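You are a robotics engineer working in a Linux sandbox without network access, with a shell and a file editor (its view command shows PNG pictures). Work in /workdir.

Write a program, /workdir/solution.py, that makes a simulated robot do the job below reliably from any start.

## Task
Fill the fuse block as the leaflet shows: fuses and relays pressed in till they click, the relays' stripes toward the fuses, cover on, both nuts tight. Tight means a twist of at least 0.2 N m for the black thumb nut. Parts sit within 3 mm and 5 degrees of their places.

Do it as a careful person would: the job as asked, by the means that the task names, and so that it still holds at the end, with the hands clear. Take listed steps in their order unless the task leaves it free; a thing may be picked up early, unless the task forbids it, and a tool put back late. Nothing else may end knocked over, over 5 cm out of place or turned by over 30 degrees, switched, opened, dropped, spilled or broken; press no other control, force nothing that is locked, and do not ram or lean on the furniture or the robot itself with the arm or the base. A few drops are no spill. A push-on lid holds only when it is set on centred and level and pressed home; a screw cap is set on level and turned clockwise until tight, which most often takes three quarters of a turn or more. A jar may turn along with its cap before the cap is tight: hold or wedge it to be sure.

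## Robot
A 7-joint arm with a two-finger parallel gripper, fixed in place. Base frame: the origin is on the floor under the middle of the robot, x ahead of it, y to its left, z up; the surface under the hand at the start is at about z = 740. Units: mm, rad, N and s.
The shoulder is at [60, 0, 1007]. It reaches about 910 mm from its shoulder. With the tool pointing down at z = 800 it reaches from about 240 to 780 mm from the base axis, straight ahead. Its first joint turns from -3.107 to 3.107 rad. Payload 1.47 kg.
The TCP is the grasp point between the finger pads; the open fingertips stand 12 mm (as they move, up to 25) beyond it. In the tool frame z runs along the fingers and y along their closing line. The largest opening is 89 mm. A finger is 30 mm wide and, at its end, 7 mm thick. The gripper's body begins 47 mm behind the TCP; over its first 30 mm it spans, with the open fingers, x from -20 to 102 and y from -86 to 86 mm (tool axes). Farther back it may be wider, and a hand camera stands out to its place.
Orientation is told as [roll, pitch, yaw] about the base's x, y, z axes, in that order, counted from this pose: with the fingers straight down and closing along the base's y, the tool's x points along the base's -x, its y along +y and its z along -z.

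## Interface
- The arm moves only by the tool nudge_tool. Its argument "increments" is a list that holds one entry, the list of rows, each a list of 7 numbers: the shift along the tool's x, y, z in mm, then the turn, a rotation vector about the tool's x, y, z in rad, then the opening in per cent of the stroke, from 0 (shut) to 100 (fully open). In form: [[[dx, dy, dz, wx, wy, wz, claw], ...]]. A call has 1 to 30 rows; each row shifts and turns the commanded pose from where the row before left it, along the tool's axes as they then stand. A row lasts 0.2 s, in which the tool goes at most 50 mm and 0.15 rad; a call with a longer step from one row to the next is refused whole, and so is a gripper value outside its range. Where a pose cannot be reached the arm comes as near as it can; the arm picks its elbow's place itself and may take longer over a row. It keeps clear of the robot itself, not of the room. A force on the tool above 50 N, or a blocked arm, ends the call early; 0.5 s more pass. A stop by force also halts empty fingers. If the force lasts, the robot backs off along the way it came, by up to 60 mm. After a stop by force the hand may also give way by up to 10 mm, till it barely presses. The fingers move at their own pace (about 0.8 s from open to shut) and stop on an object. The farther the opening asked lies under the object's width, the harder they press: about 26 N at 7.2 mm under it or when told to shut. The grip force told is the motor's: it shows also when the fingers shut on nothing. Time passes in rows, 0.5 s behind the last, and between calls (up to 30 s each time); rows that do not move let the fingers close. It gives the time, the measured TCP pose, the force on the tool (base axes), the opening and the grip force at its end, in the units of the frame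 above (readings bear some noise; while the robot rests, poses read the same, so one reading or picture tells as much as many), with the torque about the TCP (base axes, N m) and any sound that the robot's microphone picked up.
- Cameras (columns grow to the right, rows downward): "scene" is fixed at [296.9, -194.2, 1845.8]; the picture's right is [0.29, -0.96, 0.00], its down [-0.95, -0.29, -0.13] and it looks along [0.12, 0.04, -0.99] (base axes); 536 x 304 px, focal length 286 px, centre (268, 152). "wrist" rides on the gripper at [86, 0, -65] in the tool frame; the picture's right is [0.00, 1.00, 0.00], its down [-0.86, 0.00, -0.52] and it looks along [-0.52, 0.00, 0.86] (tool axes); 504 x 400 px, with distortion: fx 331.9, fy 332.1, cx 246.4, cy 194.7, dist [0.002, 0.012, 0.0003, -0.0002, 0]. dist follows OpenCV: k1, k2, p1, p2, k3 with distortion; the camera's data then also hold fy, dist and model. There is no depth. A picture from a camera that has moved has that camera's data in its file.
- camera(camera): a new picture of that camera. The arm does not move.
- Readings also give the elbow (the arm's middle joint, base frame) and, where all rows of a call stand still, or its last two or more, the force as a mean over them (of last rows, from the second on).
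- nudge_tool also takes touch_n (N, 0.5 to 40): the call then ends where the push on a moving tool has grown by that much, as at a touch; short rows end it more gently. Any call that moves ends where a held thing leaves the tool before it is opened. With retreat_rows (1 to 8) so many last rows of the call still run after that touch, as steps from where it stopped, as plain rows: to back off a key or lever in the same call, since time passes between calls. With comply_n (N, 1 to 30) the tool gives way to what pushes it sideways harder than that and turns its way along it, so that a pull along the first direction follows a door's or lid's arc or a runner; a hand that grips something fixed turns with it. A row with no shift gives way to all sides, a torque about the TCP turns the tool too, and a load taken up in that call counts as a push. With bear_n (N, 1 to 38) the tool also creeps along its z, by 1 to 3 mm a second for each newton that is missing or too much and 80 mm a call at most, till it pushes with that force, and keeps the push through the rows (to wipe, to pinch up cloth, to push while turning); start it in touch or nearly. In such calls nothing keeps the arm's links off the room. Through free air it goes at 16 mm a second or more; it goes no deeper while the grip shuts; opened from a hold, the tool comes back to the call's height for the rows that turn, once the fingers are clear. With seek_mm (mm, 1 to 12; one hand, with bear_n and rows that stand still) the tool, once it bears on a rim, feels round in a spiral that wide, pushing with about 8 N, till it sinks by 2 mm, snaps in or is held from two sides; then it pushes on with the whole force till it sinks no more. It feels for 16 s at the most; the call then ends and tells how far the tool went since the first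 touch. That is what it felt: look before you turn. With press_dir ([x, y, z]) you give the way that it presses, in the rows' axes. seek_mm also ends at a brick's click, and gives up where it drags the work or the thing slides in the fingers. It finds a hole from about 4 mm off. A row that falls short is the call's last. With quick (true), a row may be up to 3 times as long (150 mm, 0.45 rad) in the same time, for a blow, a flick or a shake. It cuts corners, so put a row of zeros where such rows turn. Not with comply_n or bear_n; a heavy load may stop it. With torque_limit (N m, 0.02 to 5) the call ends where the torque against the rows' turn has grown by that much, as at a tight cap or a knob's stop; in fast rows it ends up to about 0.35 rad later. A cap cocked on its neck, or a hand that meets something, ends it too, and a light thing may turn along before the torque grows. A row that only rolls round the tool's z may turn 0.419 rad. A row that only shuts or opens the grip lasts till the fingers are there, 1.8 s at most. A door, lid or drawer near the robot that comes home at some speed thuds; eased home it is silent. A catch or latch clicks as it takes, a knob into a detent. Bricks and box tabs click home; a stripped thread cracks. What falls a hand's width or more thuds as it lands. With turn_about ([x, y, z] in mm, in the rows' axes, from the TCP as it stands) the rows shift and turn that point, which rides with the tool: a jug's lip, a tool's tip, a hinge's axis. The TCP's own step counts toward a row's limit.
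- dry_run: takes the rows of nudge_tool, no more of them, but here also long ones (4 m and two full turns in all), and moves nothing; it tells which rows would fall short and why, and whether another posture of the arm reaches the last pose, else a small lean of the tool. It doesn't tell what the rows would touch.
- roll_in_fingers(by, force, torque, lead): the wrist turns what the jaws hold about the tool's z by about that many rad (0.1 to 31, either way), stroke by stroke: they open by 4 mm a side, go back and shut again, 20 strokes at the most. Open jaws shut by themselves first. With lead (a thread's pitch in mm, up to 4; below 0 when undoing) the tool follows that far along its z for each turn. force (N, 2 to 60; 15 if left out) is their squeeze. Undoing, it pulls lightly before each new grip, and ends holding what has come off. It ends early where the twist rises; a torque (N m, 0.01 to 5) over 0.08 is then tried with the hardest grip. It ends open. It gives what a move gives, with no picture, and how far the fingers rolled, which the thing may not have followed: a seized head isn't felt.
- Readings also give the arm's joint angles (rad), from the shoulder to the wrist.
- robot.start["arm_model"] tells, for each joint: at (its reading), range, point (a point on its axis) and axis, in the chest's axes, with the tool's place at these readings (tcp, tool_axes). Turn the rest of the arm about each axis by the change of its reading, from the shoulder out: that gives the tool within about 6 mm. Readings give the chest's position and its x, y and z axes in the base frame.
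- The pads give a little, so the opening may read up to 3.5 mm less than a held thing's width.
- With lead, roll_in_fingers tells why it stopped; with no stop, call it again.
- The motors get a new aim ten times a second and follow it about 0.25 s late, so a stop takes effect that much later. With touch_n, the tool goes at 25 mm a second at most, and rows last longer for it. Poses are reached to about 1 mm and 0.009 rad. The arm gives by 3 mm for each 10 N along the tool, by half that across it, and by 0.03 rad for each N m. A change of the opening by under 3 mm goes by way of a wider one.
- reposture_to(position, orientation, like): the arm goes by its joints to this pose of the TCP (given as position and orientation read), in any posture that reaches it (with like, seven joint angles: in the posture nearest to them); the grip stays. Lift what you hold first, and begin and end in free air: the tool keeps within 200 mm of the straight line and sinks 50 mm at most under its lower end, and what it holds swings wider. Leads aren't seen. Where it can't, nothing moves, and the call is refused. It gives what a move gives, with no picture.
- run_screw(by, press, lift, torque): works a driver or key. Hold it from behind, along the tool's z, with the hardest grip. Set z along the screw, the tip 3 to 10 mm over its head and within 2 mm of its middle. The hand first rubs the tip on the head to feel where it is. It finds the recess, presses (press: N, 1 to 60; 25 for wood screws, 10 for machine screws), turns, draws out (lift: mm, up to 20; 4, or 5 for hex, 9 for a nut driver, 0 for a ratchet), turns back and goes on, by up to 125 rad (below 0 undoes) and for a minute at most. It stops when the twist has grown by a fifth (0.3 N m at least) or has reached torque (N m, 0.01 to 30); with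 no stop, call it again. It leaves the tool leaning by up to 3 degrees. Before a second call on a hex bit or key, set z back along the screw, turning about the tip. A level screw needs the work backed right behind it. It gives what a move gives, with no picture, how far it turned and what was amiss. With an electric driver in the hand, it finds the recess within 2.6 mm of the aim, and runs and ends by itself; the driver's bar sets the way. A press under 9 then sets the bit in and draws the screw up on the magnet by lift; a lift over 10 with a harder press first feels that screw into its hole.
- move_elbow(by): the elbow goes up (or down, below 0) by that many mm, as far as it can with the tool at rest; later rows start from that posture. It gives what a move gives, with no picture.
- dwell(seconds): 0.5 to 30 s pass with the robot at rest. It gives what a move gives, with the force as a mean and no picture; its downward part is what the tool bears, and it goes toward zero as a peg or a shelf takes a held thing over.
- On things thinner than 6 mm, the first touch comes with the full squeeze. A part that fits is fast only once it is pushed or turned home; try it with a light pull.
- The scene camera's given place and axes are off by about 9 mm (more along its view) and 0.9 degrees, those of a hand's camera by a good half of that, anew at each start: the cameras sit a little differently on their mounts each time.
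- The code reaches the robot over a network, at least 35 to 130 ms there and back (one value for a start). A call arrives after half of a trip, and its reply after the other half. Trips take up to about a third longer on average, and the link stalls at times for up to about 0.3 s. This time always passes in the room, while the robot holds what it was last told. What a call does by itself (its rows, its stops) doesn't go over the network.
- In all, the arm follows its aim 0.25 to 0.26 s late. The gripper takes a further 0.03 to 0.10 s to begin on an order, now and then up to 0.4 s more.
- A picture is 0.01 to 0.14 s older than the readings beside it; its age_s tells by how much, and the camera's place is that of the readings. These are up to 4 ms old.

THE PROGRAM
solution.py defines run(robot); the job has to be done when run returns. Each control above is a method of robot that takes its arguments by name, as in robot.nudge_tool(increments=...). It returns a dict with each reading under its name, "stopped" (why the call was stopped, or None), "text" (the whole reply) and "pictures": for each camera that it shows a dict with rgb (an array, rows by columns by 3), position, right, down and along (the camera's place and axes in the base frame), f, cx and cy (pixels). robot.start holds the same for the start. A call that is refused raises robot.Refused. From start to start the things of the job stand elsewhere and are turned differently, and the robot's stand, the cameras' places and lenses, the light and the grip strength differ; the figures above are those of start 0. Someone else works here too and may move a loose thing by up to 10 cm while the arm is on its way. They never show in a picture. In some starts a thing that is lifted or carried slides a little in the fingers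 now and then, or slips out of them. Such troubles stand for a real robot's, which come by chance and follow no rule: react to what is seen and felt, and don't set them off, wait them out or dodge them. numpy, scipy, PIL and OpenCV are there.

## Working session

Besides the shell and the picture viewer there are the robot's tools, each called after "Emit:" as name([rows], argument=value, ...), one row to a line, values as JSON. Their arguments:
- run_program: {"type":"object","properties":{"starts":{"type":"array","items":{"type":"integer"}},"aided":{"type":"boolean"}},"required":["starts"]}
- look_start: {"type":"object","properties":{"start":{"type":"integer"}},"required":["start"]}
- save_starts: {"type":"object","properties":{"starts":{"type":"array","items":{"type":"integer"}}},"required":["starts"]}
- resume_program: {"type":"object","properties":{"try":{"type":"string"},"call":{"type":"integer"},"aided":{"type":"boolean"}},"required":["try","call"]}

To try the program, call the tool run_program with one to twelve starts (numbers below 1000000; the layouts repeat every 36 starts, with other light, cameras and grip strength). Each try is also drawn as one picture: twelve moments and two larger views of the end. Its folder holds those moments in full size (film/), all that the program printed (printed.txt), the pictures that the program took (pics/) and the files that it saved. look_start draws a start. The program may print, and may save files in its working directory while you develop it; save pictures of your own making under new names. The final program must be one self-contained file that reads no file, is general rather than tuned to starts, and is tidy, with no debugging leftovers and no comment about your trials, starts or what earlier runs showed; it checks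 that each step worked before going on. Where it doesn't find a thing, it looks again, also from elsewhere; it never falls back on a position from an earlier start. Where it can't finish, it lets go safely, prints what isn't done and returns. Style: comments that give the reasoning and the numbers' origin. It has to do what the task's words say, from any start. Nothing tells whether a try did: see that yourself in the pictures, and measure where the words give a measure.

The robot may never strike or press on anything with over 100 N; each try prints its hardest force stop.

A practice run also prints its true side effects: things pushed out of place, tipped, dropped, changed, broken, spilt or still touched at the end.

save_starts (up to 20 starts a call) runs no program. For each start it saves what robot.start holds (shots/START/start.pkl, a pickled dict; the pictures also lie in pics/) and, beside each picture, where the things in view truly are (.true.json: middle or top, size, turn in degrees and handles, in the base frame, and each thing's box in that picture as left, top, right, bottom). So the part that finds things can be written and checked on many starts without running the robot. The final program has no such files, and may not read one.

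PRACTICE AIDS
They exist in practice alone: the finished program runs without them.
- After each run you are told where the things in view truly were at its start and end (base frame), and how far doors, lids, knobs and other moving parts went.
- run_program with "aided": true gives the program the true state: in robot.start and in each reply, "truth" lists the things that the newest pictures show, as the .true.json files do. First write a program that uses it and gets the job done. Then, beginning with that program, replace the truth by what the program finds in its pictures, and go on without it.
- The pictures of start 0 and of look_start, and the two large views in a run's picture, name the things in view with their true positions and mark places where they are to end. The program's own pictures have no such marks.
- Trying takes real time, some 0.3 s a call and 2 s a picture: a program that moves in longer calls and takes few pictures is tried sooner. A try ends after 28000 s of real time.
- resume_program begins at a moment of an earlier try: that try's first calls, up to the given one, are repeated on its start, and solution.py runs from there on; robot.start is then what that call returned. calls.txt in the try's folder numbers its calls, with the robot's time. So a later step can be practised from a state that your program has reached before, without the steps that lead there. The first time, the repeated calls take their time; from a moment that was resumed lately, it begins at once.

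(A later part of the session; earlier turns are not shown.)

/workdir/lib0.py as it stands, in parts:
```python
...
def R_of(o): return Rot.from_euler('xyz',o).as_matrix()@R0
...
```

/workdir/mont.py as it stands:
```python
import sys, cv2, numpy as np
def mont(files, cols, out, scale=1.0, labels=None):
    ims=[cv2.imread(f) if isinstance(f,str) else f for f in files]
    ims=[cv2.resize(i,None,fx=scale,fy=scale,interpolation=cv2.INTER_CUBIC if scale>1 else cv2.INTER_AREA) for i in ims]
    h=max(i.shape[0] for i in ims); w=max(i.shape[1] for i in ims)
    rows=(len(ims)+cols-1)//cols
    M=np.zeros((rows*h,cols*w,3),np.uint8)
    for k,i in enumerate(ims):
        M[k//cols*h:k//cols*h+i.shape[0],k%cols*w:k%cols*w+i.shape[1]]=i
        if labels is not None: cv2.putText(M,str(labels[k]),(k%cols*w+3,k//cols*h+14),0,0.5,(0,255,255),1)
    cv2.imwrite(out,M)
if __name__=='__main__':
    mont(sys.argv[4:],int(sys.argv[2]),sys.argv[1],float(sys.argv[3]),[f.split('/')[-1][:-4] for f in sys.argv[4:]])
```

```bash
cd /workdir; ls runs/004_start0 runs/004_start0/pics; head -c 9000 runs/004_start0/printed.txt | tail -c 5500; cat runs/004_start0/calls.txt | cut -c1-200 | head -20
```

```text
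runs/004_start0:
calls.txt
film
film.png
log.pkl
pics
printed.txt
solution.py

runs/004_start0/pics:
000_scene.json
000_scene.png
000_wrist.json
000_wrist.png
002_wrist.json
002_wrist.png
004_wrist.json
004_wrist.png
007_wrist.json
007_wrist.png
009_wrist.json
009_wrist.png
011_wrist.json
011_wrist.png
014_wrist.json
014_wrist.png
016_wrist.json
016_wrist.png
020_wrist.json
020_wrist.png
022_wrist.json
022_wrist.png
024_wrist.json
024_wrist.png
027_wrist.json
027_wrist.png
029_wrist.json
029_wrist.png
031_wrist.json
031_wrist.png
034_wrist.json
034_wrist.png
036_wrist.json
036_wrist.png
038_wrist.json
038_wrist.png
040_wrist.json
040_wrist.png
044_wrist.json
044_wrist.png
046_wrist.json
046_wrist.png
049_wrist.json
049_wrist.png
 [0.0, 0.0, 1.0]]
dict_keys(['stopped', 'text', 't', 'position', 'orientation', 'wrist_force', 'moment', 'finger_gap', 'finger_force', 'joint angles', 'elbow', "joints allow a turn about the tool's z of", 'chest position', 'chest axes', 'truth', 'pictures']) dict_keys([])
cmd [ 707.4  -20.  1016. ] [ 0.  -0.6  0. ]
t: 5.4
position: [707.8, -20.2, 1015.8]
orientation: [-0.009, -0.602, 0.005]
wrist_force: [-0.3, 0.4, 0.3]
moment: [0.0, 0.02, 0.0]
finger_gap: 88.9
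finger_force: 0.1
joint angles: [1.965, -0.677, -1.747, 1.817, -1.054, 0.742, -2.532]
elbow: [180.3, -155.6, 1227.6]
joints allow a turn about the tool's z of: [6.109, -0.524]
chest position: [0.1, -0.0, 1007.0]
chest axes: [[1.0, 0.0, 0.0], [0.0, 1.0, 0.0], [0.0, 0.0, 1.0]]
dict_keys(['stopped', 'text', 't', 'position', 'orientation', 'wrist_force', 'moment', 'finger_gap', 'finger_force', 'joint angles', 'elbow', "joints allow a turn about the tool's z of", 'chest position', 'chest axes', 'truth', 'pictures']) dict_keys([])
cmd [ 707.4 -130.  1016. ] [ 0.  -0.6  0. ]
t: 6.8
position: [709.3, -129.3, 1015.7]
orientation: [0.0, -0.6, 0.005]
wrist_force: [0.5, 0.0, -1.6]
moment: [0.02, 0.02, 0.03]
finger_gap: 88.9
finger_force: 0.0
joint angles: [1.826, -0.78, -1.74, 1.747, -1.005, 0.754, -2.775]
elbow: [167.2, -190.2, 1208.8]
joints allow a turn about the tool's z of: [6.283, -0.349]
chest position: [0.1, -0.1, 1007.0]
chest axes: [[1.0, -0.0001, 0.0], [0.0001, 1.0, 0.0], [0.0, 0.0, 1.0]]
dict_keys(['stopped', 'text', 't', 'position', 'orientation', 'wrist_force', 'moment', 'finger_gap', 'finger_force', 'joint angles', 'elbow', "joints allow a turn about the tool's z of", 'chest position', 'chest axes', 'truth', 'pictures']) dict_keys([])
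cmd [ 686.5 -130.   914.8] [ 0.  -0.5  0. ]
t: 8.8
position: [685.5, -132.4, 917.0]
orientation: [0.004, -0.496, -0.005]
wrist_force: [-0.2, 0.2, 0.9]
moment: [0.03, 0.0, 0.03]
finger_gap: 88.9
finger_force: 0.0
joint angles: [1.848, -0.838, -1.868, 1.855, -1.103, 0.698, -2.702]
elbow: [167.7, -202.6, 1190.9]
joints allow a turn about the tool's z of: [6.283, -0.349]
chest position: [0.1, -0.0, 1007.0]
chest axes: [[1.0, 0.0, 0.0], [0.0, 1.0, 0.0], [0.0, 0.0, 1.0]]
dict_keys(['stopped', 'text', 't', 'position', 'orientation', 'wrist_force', 'moment', 'finger_gap', 'finger_force', 'joint angles', 'elbow', "joints allow a turn about the tool's z of", 'chest position', 'chest axes', 'truth', 'pictures']) dict_keys([])
cmd [686.5 -20.  914.8] [ 0.  -0.5  0. ]
t: 10.8
position: [685.9, -19.3, 912.9]
orientation: [-0.004, -0.501, 0.002]
wrist_force: [0.0, 0.4, -0.1]
moment: [0.0, -0.03, 0.03]
finger_gap: 88.9
finger_force: 0.1
joint angles: [2.03, -0.742, -1.901, 1.922, -1.164, 0.672, -2.438]
elbow: [197.4, -165.0, 1210.5]
joints allow a turn about the tool's z of: [6.109, -0.698]
chest position: [0.1, -0.0, 1007.0]
chest axes: [[1.0, 0.0, 0.0], [0.0, 1.0, 0.0], [0.0, 0.0, 1.0]]
dict_keys(['stopped', 'text', 't', 'position', 'orientation', 'wrist_force', 'moment', 'finger_gap', 'finger_force', 'joint angles', 'elbow', "joints allow a turn about the tool's z of", 'chest position', 'chest axes', 'truth', 'pictures']) dict_keys([])
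cmd [686.5  90.  914.8] [ 0.  -0.5  0. ]
t: 12.2
position: [687.5, 88.2, 915.0]
orientation: [-0.004, -0.501, 0.002]
wrist_force: [0.0, 0.1, 0.2]
moment: [-0.02, 0.0, -0.02]
finger_gap: 88.9
finger_force: 0.1
joint angles: [2.278, -0.714, -1.944, 1.881, -1.201, 0.731, -2.227]
elbow: [231.9, -127.0, 1212.9]
joints allow a turn about the tool's z of: [5.76, -0.873]
chest position: [0.1, 0.1, 1007.0]
chest axes: [[1.0, 0.0001, 0.0], [-0.0001, 1.0, 0.0], [0.0, 0.0, 1.0]]
dict_keys(['stopped', 'text', 't', 'position', 'orientation', 'wrist_force', 'moment', 'finger_gap', 'finger_force', 'joint angles', 'elbow', "joints allow a turn about the tool's z of", 'chest position', 'chest axes', 'truth', 'pictures']) dict_keys([])
cmd [ 609.3 -100.   940. ] [0.   0.54 0.  ]
t: 15.9
position: [608.1, -100.8, 938.9]
orientation: [-0.001, 0.545, -0.002]
wrist_force: [0.0, 1.1, -1.6]
moment: [-0.07, 0.01, 0.01]
finger_gap: 88.9
finger_force: 0.2
joint angles: [2.738, -1.124, -2.169, 0.569, -0.806, 2.204, -3.065]
elbow: [331.3, -71.2, 1106.7]
joints allow a turn about the tool's z of: [6.283, 0.0]
chest position: [0.2, 0.1, 1007.0]
chest axes: [[1.0, 0.0002, -0.0001], [-0.0002, 1.0, 0.0], [0.0001, 0.0, 1.0]]
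dict_keys(['stopped', 'text', 't', 'position', 'orientation', 'wrist_force', 'moment', 'finger_gap', 'finger_force', 'joint angles', 'elbow', "joints allow a turn about the tool's z of", 'chest position', 'chest axes', 'truth', 'pictures']) dict_keys([])
cmd [ 521.5 -100.   937.5] [0. 0. 0.]
t: 18.2
position: [521.4, -100.9, 936.8]
orientation: [-0.005, 0.005, 0.0]
wrist_force: [0.3, 0.8, -0.7]
moment: [0.0, 0.01, 0.01]
finger_gap: 88.9
finger_force: 0.0
joint angles: [1.592, -0.922, -1.429, 2.005, -0.927, 1.426, -2.69]
elbow: [113.7, -227.4, 1188.9]
joints allow a turn about the tool's z of: [6.283, -0.524]
chest position: [0.1, -0.0, 1007.0]
chest axes: [[1.0, 0.0, 0.0], [0.0, 1.0, 0.0], [0.0, 0.0, 1.0]]
dict_keys(['stopped', 'text', 't', 'position', 'orientation', 'wrist_force', 'moment', 'finger_gap', 'finger_force', 'joint angles', 'elbow', "joints allow a turn about the tool's z of", 'chest position', 'chest axes', 'truth', 'pictures']) dict_keys([])
cmd [573.2 -40.  851.9] [0. 0. 0.]
t: 20.2
position: [575.3, -39.7, 851.3]
orientation: [0.0, -0.003, 0.0]
wrist_force: [0.1, -0.5, 0.4]
moment: [0.01 1.6 s nudge_tool
2 1.6 s camera
3 3.4 s nudge_tool
4 3.5 s camera
5 5.4 s nudge_tool
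6 5.5 s camera
7 6.8 s nudge_tool
8 6.8 s camera
9 8.8 s nudge_tool
10 8.8 s camera
11 10.8 s nudge_tool
12 10.8 s camera
13 12.2 s nudge_tool
14 12.2 s camera
15 14.2 s nudge_tool
16 15.9 s nudge_tool
17 15.9 s camera
18 18.2 s nudge_tool
19 18.2 s camera
20 20.2 s nudge_tool
```

```bash
cd /workdir; python3 -c "
from mont import *
import glob
f=sorted(glob.glob('runs/004_start0/pics/*wrist.png'))[1:]
ims=[cv2.imread(x) for x in f]
mont([i[::-1,::-1] for i in ims[:7]],3,'tmp/a.png',1.3)
mont([i[::-1,::-1] for i in ims[7:13]],3,'tmp/b.png',1.3)
mont([i[::-1,::-1] for i in ims[13:]],3,'tmp/c.png',1.3)
"; grep -i "reach" runs/004_start0/printed.txt | grep -v dict_keys
```

```text
out of reach, approached as far as the arm can: row 1 (row 1: joint 7 at its end (1 is at the shoulder); short by 6.0 mm and 0.0 rad)
out of reach, approached as far as the arm can: row 4 (row 4: joint 7 at its end (1 is at the shoulder); short by 11.0 mm and 0.035 rad)
out of reach, approached as far as the arm can: row 1 (row 1: joint 7 at its end (1 is at the shoulder); short by 4.0 mm and 0.0 rad)
out of reach, approached as far as the arm can: row 3 (row 3: joint 1 at its end (1 is at the shoulder); short by 8.0 mm and 0.035 rad)
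```

View /workdir/tmp/a.png

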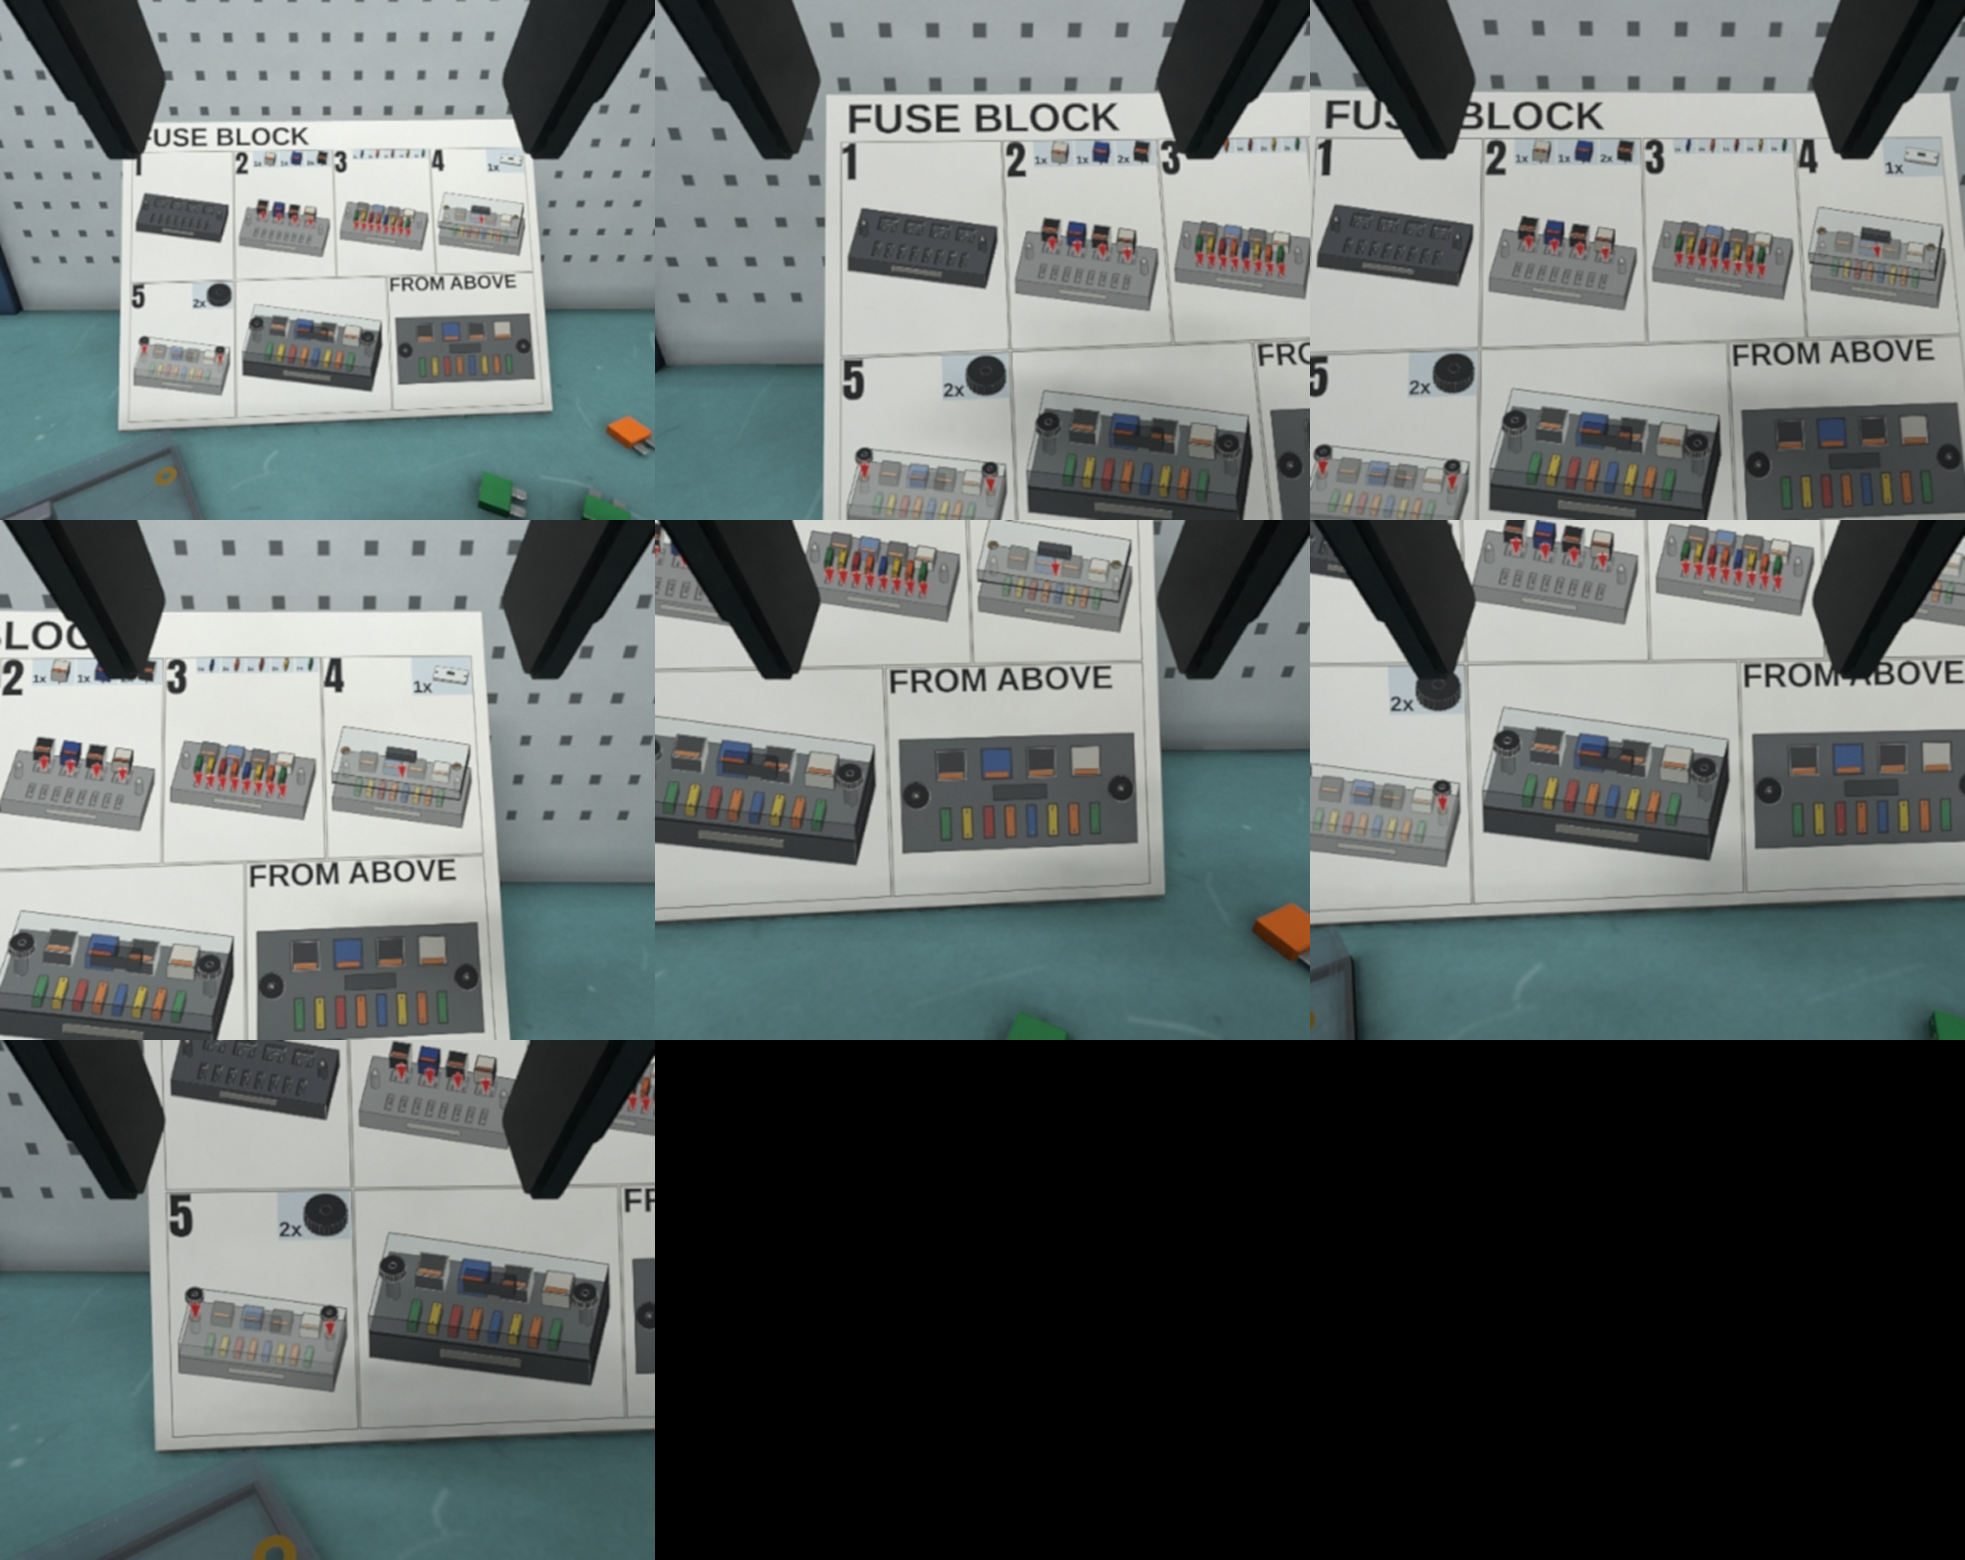

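View /workdir/tmp/b.png

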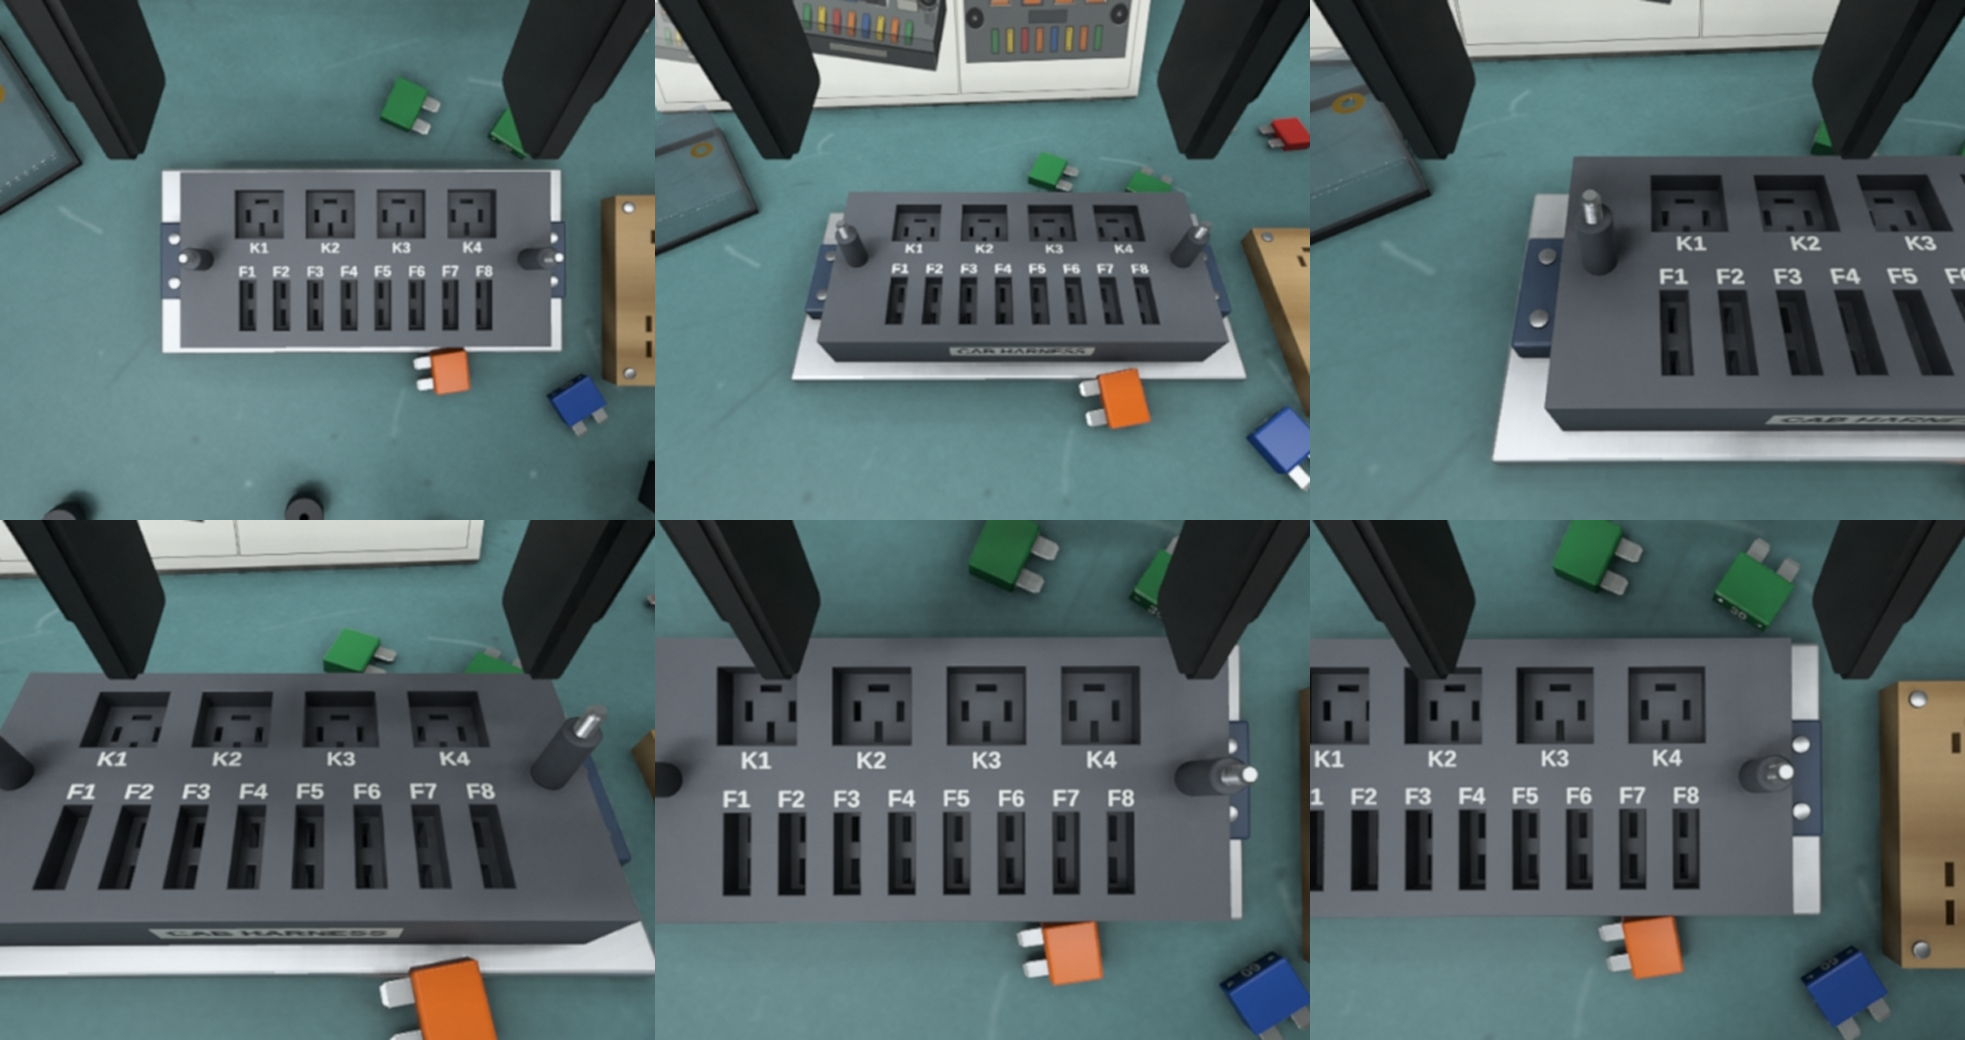

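View /workdir/tmp/c.png

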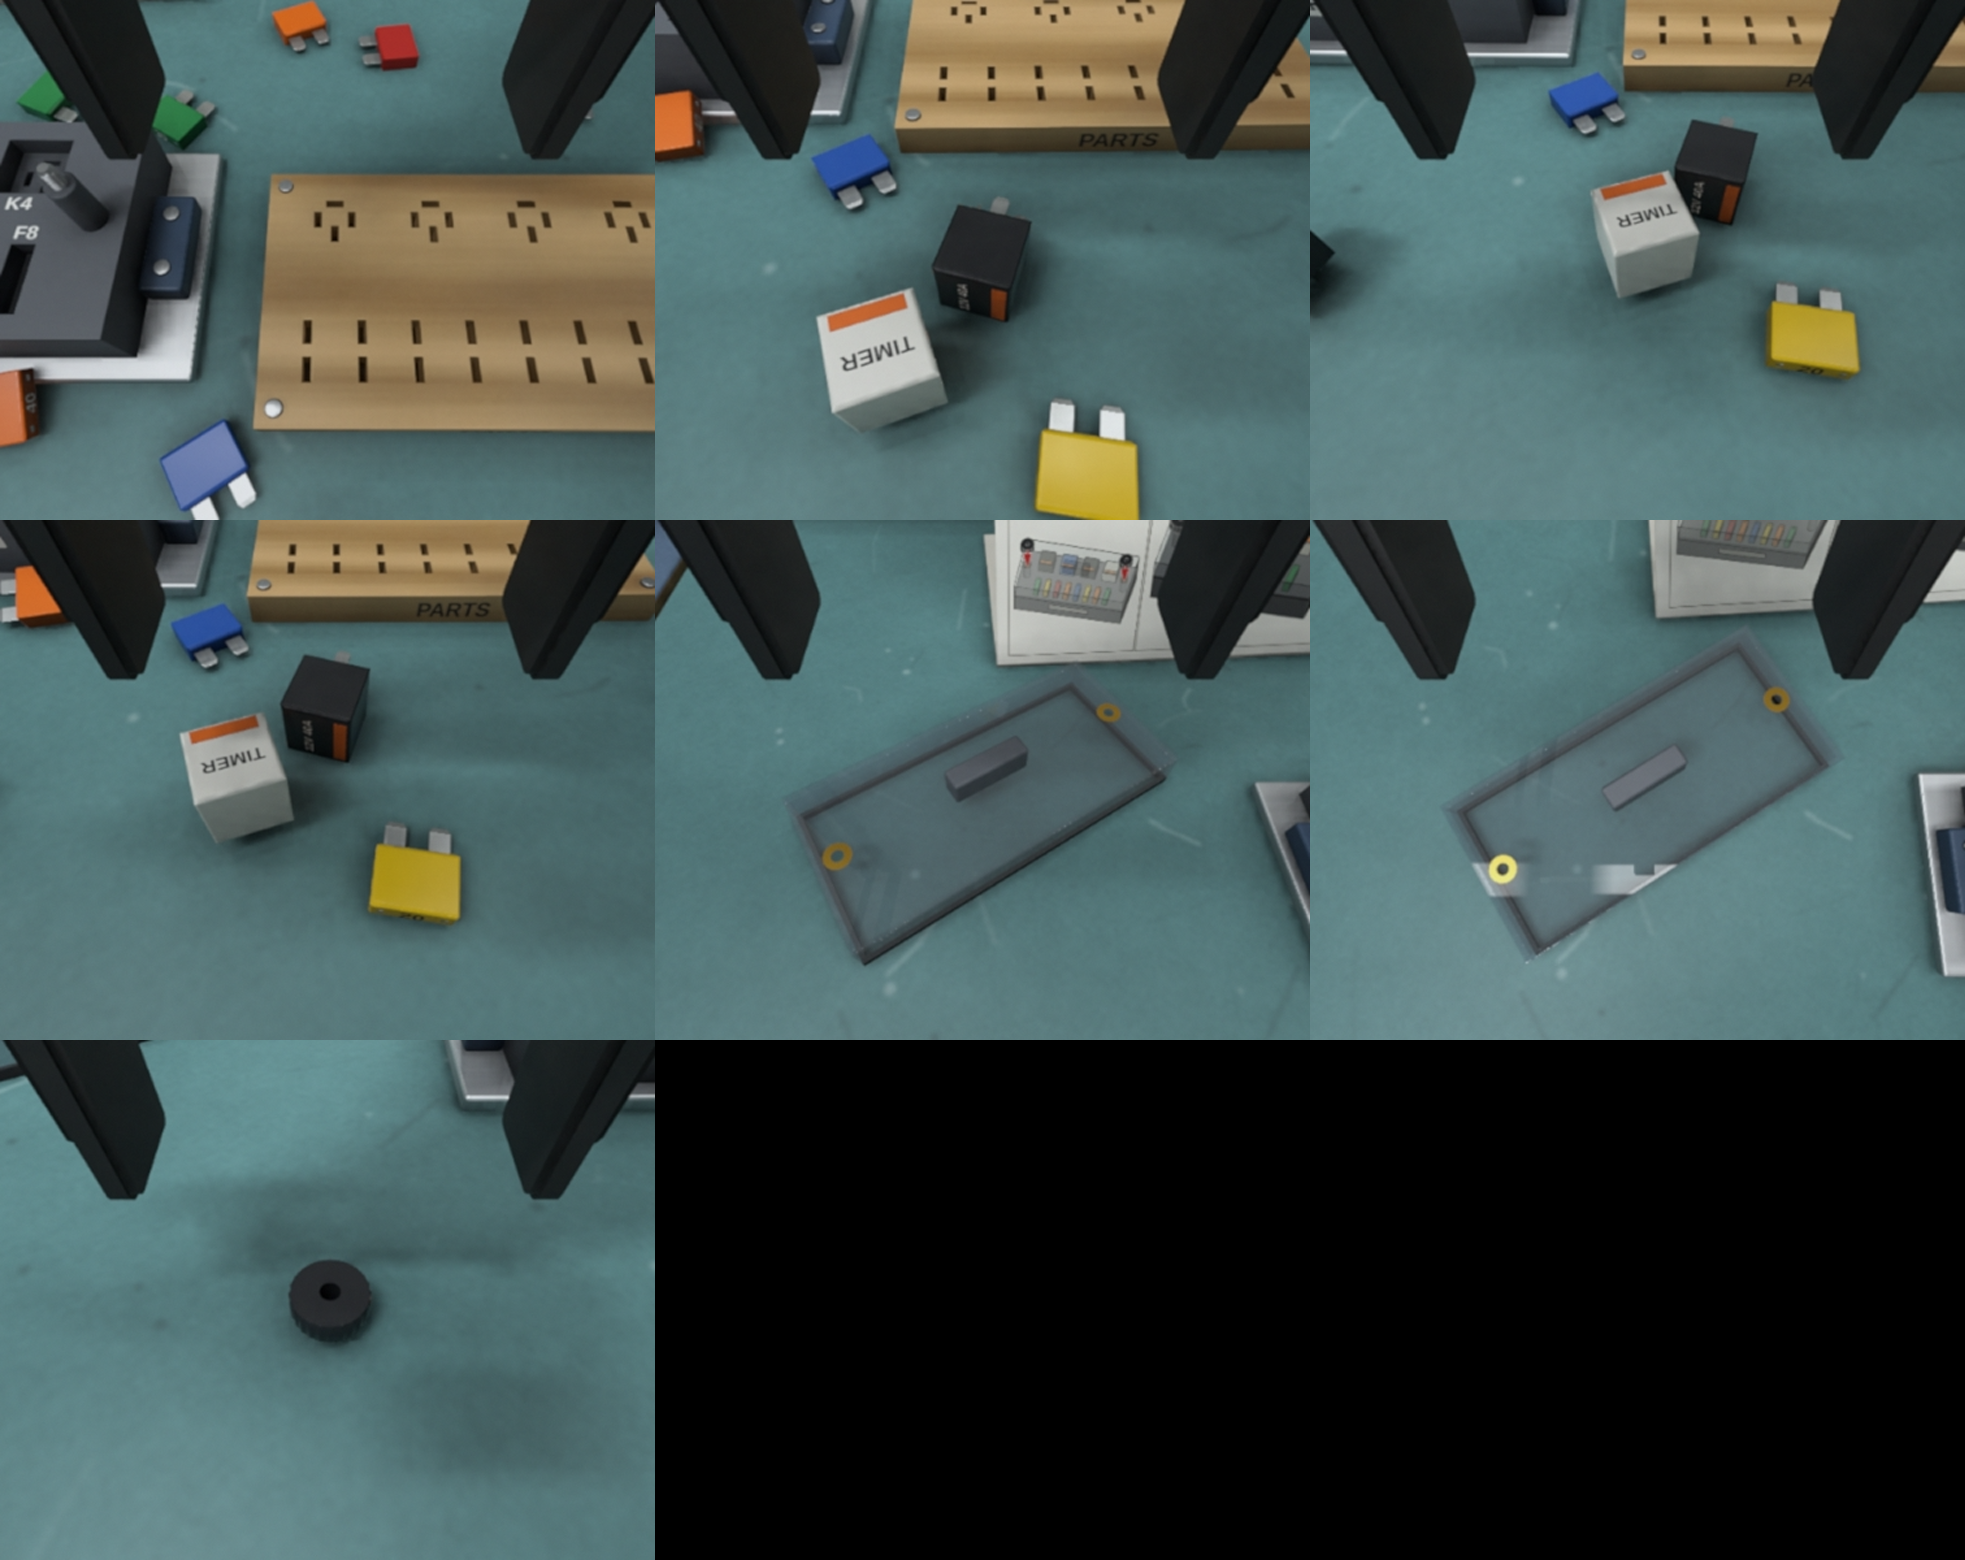

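```bash
cd /workdir; python3 -c "
import json,pickle,numpy as np
from lib0 import *
np.set_printoptions(suppress=True,precision=2,linewidth=200)
for s in range(36):
    d=pickle.load(open(f'shots/{s}/start.pkl','rb'))
    m=d['arm_model']; P=d['pictures']['wrist']; R=R_of(d['orientation'])
    T=json.load(open(f'shots/{s}/pics/000_scene.true.json'))['things']
    sh=np.array(d['chest position'])+np.array(d['chest axes']).T@m['point'][0]
    r=sorted([round(np.hypot(t['centre'][0]-sh[0],t['centre'][1]-sh[1])) for t in T if t['name']!='leaflet'])
    print(s,sh,np.array(d['joint angles']),R.T@(P['position']-d['position']),R.T@P['along'],P['cx'],P['dist'][:2],d['finger_gap'],r[:2],r[-4:])
print(pickle.load(open(f'shots/1/start.pkl','rb'))['arm_model'])
"; ls runs/004_start0/film
```

```text
0 [  60.1    -0.01 1007.  ] [ 1.42 -0.68 -1.05  2.09 -0.58  1.45 -2.58] [ 86.4    1.13 -65.3 ] [-0.52 -0.    0.86] 246.4 [0.   0.01] 88.9 [346, 347] [643, 737, 745, 763]
1 [  59.8     0.09 1007.  ] [-0.46 -0.14 -0.27  1.76 -0.04  1.51  2.41] [ 87.2  -0.6 -65.5] [-0.52 -0.    0.86] 246.4 [0.   0.01] 88.7 [408, 458] [682, 747, 796, 828]
2 [  60.     -0.08 1007.1 ] [ 1.36  0.06  0.01  1.63  0.    1.45 -1.77] [ 87.3   0.2 -65.2] [-0.52 -0.    0.86] 246.4 [0.   0.01] 89.3 [407, 481] [726, 744, 792, 875]
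3 [  60.1    -0.11 1007.  ] [ 0.66  0.02  0.03  1.78  0.    1.34 -2.45] [ 86.7  -0.8 -65.4] [-0.52 -0.    0.86] 246.4 [0.   0.01] 88.5 [291, 321] [620, 634, 707, 728]
4 [  59.8    -0.01 1006.9 ] [-1.61 -0.77  0.88  2.16  0.57  1.54  2.23] [ 87.97  -0.5  -65.08] [-0.52  0.    0.86] 246.4 [0.   0.01] 89.0 [362, 371] [734, 735, 738, 858]
5 [  59.9    -0.01 1007.  ] [-1.09 -0.17  0.74  1.86  0.12  1.41  2.77] [ 87.1  -0.2 -65.6] [-0.52  0.    0.86] 246.4 [0.   0.01] 88.8 [370, 389] [698, 748, 793, 829]
6 [  60.      0.19 1007.1 ] [-0.84 -0.53  0.01  2.24  0.01  1.43  2.3 ] [ 86.57  -1.07 -65.48] [-0.52  0.    0.86] 246.4 [0.   0.01] 88.8 [370, 390] [659, 671, 730, 768]
7 [  60.     -0.09 1007.1 ] [ 1.18 -0.83 -0.76  2.01 -0.54  1.77 -2.65] [ 86.3   1.  -65.4] [-0.52  0.    0.86] 246.4 [0.   0.01] 88.7 [387, 459] [755, 757, 760, 780]
8 [  60.1     0.09 1006.9 ] [-0.91  0.03  0.15  1.76 -0.01  1.35  2.38] [ 85.3  -0.7 -65.3] [-0.52 -0.    0.86] 246.4 [0.   0.01] 88.9 [269, 337] [633, 727, 732, 760]
9 [  59.9   -0.1 1007.1] [-0.95 -0.52 -0.02  2.24 -0.01  1.42  2.17] [ 85.4  -0.4 -65.3] [-0.52  0.    0.86] 246.4 [0.   0.01] 88.8 [422, 431] [709, 728, 738, 773]
10 [  60.1    -0.01 1007.  ] [ 0.88 -0.52  0.03  2.26  0.02  1.4  -2.23] [ 85.9   0.9 -65.3] [-0.52  0.    0.86] 246.4 [0.   0.01] 88.8 [349, 349] [649, 657, 703, 739]
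11 [  60.1    -0.01 1006.9 ] [ 0.95 -0.59 -0.29  2.1  -0.16  1.61 -2.44] [ 86.8  -0.8 -65.1] [-0.52 -0.    0.86] 246.4 [0.   0.01] 88.7 [330, 422] [719, 739, 744, 775]
12 [  60.      0.09 1007.  ] [-1.28 -0.37  0.    1.98  0.    1.53  1.86] [ 86.4   1.  -65.3] [-0.52 -0.    0.86] 246.4 [0.   0.01] 88.8 [309, 350] [698, 700, 760, 798]
13 [  60.2     0.19 1007.  ] [ 0.7  -0.22 -0.03  2.02 -0.01  1.34 -2.47] [ 87.2   1.  -65.3] [-0.52 -0.    0.86] 246.4 [0.   0.01] 89.0 [235, 321] [661, 676, 701, 762]
14 [  60.     -0.01 1007.1 ] [-1.44 -0.22 -0.01  1.88 -0.    1.48  1.7 ] [ 86.3   0.9 -65.1] [-0.52  0.    0.86] 246.4 [0.   0.01] 88.9 [331, 371] [668, 689, 792, 864]
15 [  59.8    -0.01 1007.  ] [ 0.93 -0.33  0.    2.23  0.    1.24 -2.21] [ 85.3   0.  -65.3] [-0.52 -0.    0.86] 246.4 [0.   0.01] 88.7 [352, 356] [615, 632, 698, 742]
16 [  60.1    -0.01 1006.9 ] [-0.88 -0.56 -0.02  2.31 -0.01  1.4   2.25] [ 87.3   0.5 -65.6] [-0.52 -0.    0.86] 246.4 [0.   0.01] 88.8 [359, 401] [636, 698, 738, 842]
17 [  60.1    -0.01 1007.  ] [ 0.76  0.03  0.02  1.78  0.    1.33 -2.37] [ 87.5  -0.2 -65.7] [-0.52  0.    0.86] 246.4 [0.   0.01] 88.9 [304, 395] [645, 646, 703, 816]
18 [  60.2     0.19 1007.1 ] [ 0.75 -0.19 -0.03  1.97 -0.01  1.37 -2.41] [ 86.    1.2 -65.5] [-0.52  0.    0.86] 246.4 [0.   0.01] 88.9 [336, 357] [655, 659, 695, 733]
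19 [  60.      0.09 1007.  ] [-0.75 -0.28  0.41  2.1   0.12  1.3   2.76] [ 85.    0.2 -65.4] [-0.52 -0.    0.85] 246.4 [0.   0.01] 88.7 [348, 356] [681, 687, 724, 731]
20 [  60.      0.09 1006.8 ] [ 1.38 -0.58 -1.03  1.85 -0.49  1.62 -2.74] [ 86.6   0.9 -65.5] [-0.52 -0.    0.86] 246.4 [0.   0.01] 88.8 [332, 354] [678, 684, 705, 735]
21 [  60.1    -0.11 1006.9 ] [-0.64 -0.14  0.    1.92  0.    1.37  2.5 ] [ 87.2  -1.2 -65.3] [-0.52 -0.    0.86] 246.4 [0.   0.01] 89.0 [259, 319] [641, 649, 699, 726]
22 [  59.9    -0.11 1007.  ] [ 0.97 -0.42 -0.29  2.03 -0.12  1.52 -2.42] [ 86.6  -0.8 -65.3] [-0.52 -0.    0.86] 246.4 [0.   0.01] 88.5 [316, 349] [618, 626, 665, 783]
23 [  59.9    -0.01 1007.1 ] [-0.72 -0.23  0.1   1.95  0.02  1.42  2.52] [ 87.4  -0.1 -65.3] [-0.52  0.    0.86] 246.4 [0.   0.01] 88.8 [319, 363] [641, 692, 717, 735]
24 [  59.9     0.09 1007.1 ] [ 0.87  0.05  0.01  1.65  0.    1.44 -2.26] [ 87.5   0.1 -65.5] [-0.52 -0.    0.86] 246.4 [0.   0.01] 88.7 [319, 386] [659, 666, 675, 686]
25 [  59.7     0.09 1006.8 ] [ 1.27 -0.83 -0.72  2.15 -0.52  1.67 -2.46] [ 86.7   0.5 -65.1] [-0.52  0.    0.86] 246.4 [0.   0.01] 88.9 [324, 344] [621, 648, 741, 744]
26 [  60.1     0.09 1007.  ] [ 1.41 -0.83 -0.89  2.2  -0.61  1.55 -2.41] [ 85.2  -0.2 -65.6] [-0.52  0.    0.86] 246.4 [0.   0.01] 88.9 [400, 466] [716, 740, 765, 848]
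27 [  59.9    -0.01 1006.9 ] [ 1.27 -0.79 -0.82  2.15 -0.54  1.58 -2.52] [ 86.2   1.1 -65.5] [-0.52 -0.    0.86] 246.4 [0.   0.01] 88.9 [337, 390] [667, 681, 683, 725]
28 [  60.     -0.01 1006.9 ] [ 0.95  0.08  0.    1.51  0.    1.54 -2.19] [ 86.   -0.9 -65.3] [-0.52 -0.    0.86] 246.4 [0.   0.01] 88.9 [297, 302] [583, 644, 646, 729]
29 [  60.     -0.01 1006.9 ] [ 0.81  0.04  0.01  1.78  0.    1.33 -2.32] [ 85.3  -0.3 -65.6] [-0.52 -0.    0.86] 246.4 [0.   0.01] 89.2 [367, 385] [702, 718, 742, 788]
30 [  60.1     0.09 1007.  ] [-0.73 -0.23  0.19  2.13  0.05  1.24  2.59] [ 87.2  -0.9 -65.5] [-0.52 -0.    0.86] 246.4 [0.   0.01] 89.0 [316, 424] [711, 777, 809, 850]
31 [  60.     -0.01 1007.1 ] [ 1.05 -0.67 -0.64  2.15 -0.38  1.55 -2.62] [ 87.1  -0.2 -65.4] [-0.52 -0.    0.86] 246.4 [0.   0.01] 88.8 [302, 329] [636, 682, 689, 715]
32 [  59.9    0.  1007. ] [ 1.22 -0.69 -0.52  2.09 -0.32  1.67 -2.37] [ 85.1   0.3 -65.5] [-0.52  0.    0.86] 246.4 [0.   0.01] 88.8 [329, 341] [687, 725, 778, 805]
33 [  60.      0.09 1007.1 ] [ 0.69 -0.04  0.    1.7   0.    1.49 -2.44] [ 86.1   0.7 -65.4] [-0.52  0.    0.86] 246.4 [0.   0.01] 88.6 [368, 382] [642, 644, 685, 690]
34 [  59.9    -0.01 1007.  ] [ 0.88 -0.52  0.01  2.37  0.    1.29 -2.25] [ 85.8   0.9 -65.3] [-0.52 -0.    0.86] 246.4 [0.   0.01] 88.8 [307, 385] [687, 690, 699, 703]
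35 [  60.1   -0.1 1007. ] [-0.68 -0.23  0.12  2.    0.03  1.37  2.57] [ 85.2  -0.1 -65.6] [-0.52 -0.    0.86] 246.4 [0.   0.01] 88.7 [417, 431] [716, 759, 835, 840]
{'at': [-0.45972, -0.13526, -0.27367, 1.76069, -0.03648, 1.51128, 2.41292], 'range': [[-3.05433, 3.05433], [-2.02458, 2.05949], [-3.05433, 3.05433], [-0.05236, 3.15905], [-3.05433, 3.05433], [-1.65806, 3.10669], [-3.05433, 3.05433]], 'point': [[60.0, 0.0, 0.0], [60.0, 0.0, 0.0], [24.6, 17.5, 290.3], [63.2, -17.4, 297.1], [319.8, -250.3, 354.1], [319.8, -250.3, 354.1], [376.5, -300.9, 257.1]], 'axis': [[0.0, 0.0, 1.0], [0.4436, 0.8962, 0.0], [-0.1209, 0.0598, 0.9909], [0.6672, 0.744, 0.0365], [0.7446, -0.6648, -0.0595], [0.666, 0.746, 0.0], [0.0, 0.0, -1.0]], 'slides': [False, False, False, False, False, False, False], 'tcp': [376.5, -300.9, 107.3], 'tool_axes': [[-1.0, 0.0002, 0.0], [0.0002, 1.0, 0.0], [0.0, 0.0, -1.0]]}
00_0s.png
01_5s.png
02_5s.png
03_11s.png
04_16s.png
05_22s.png
06_22s.png
07_28s.png
08_34s.png
09_41s.png
10_41s.png
11_41s.png
```

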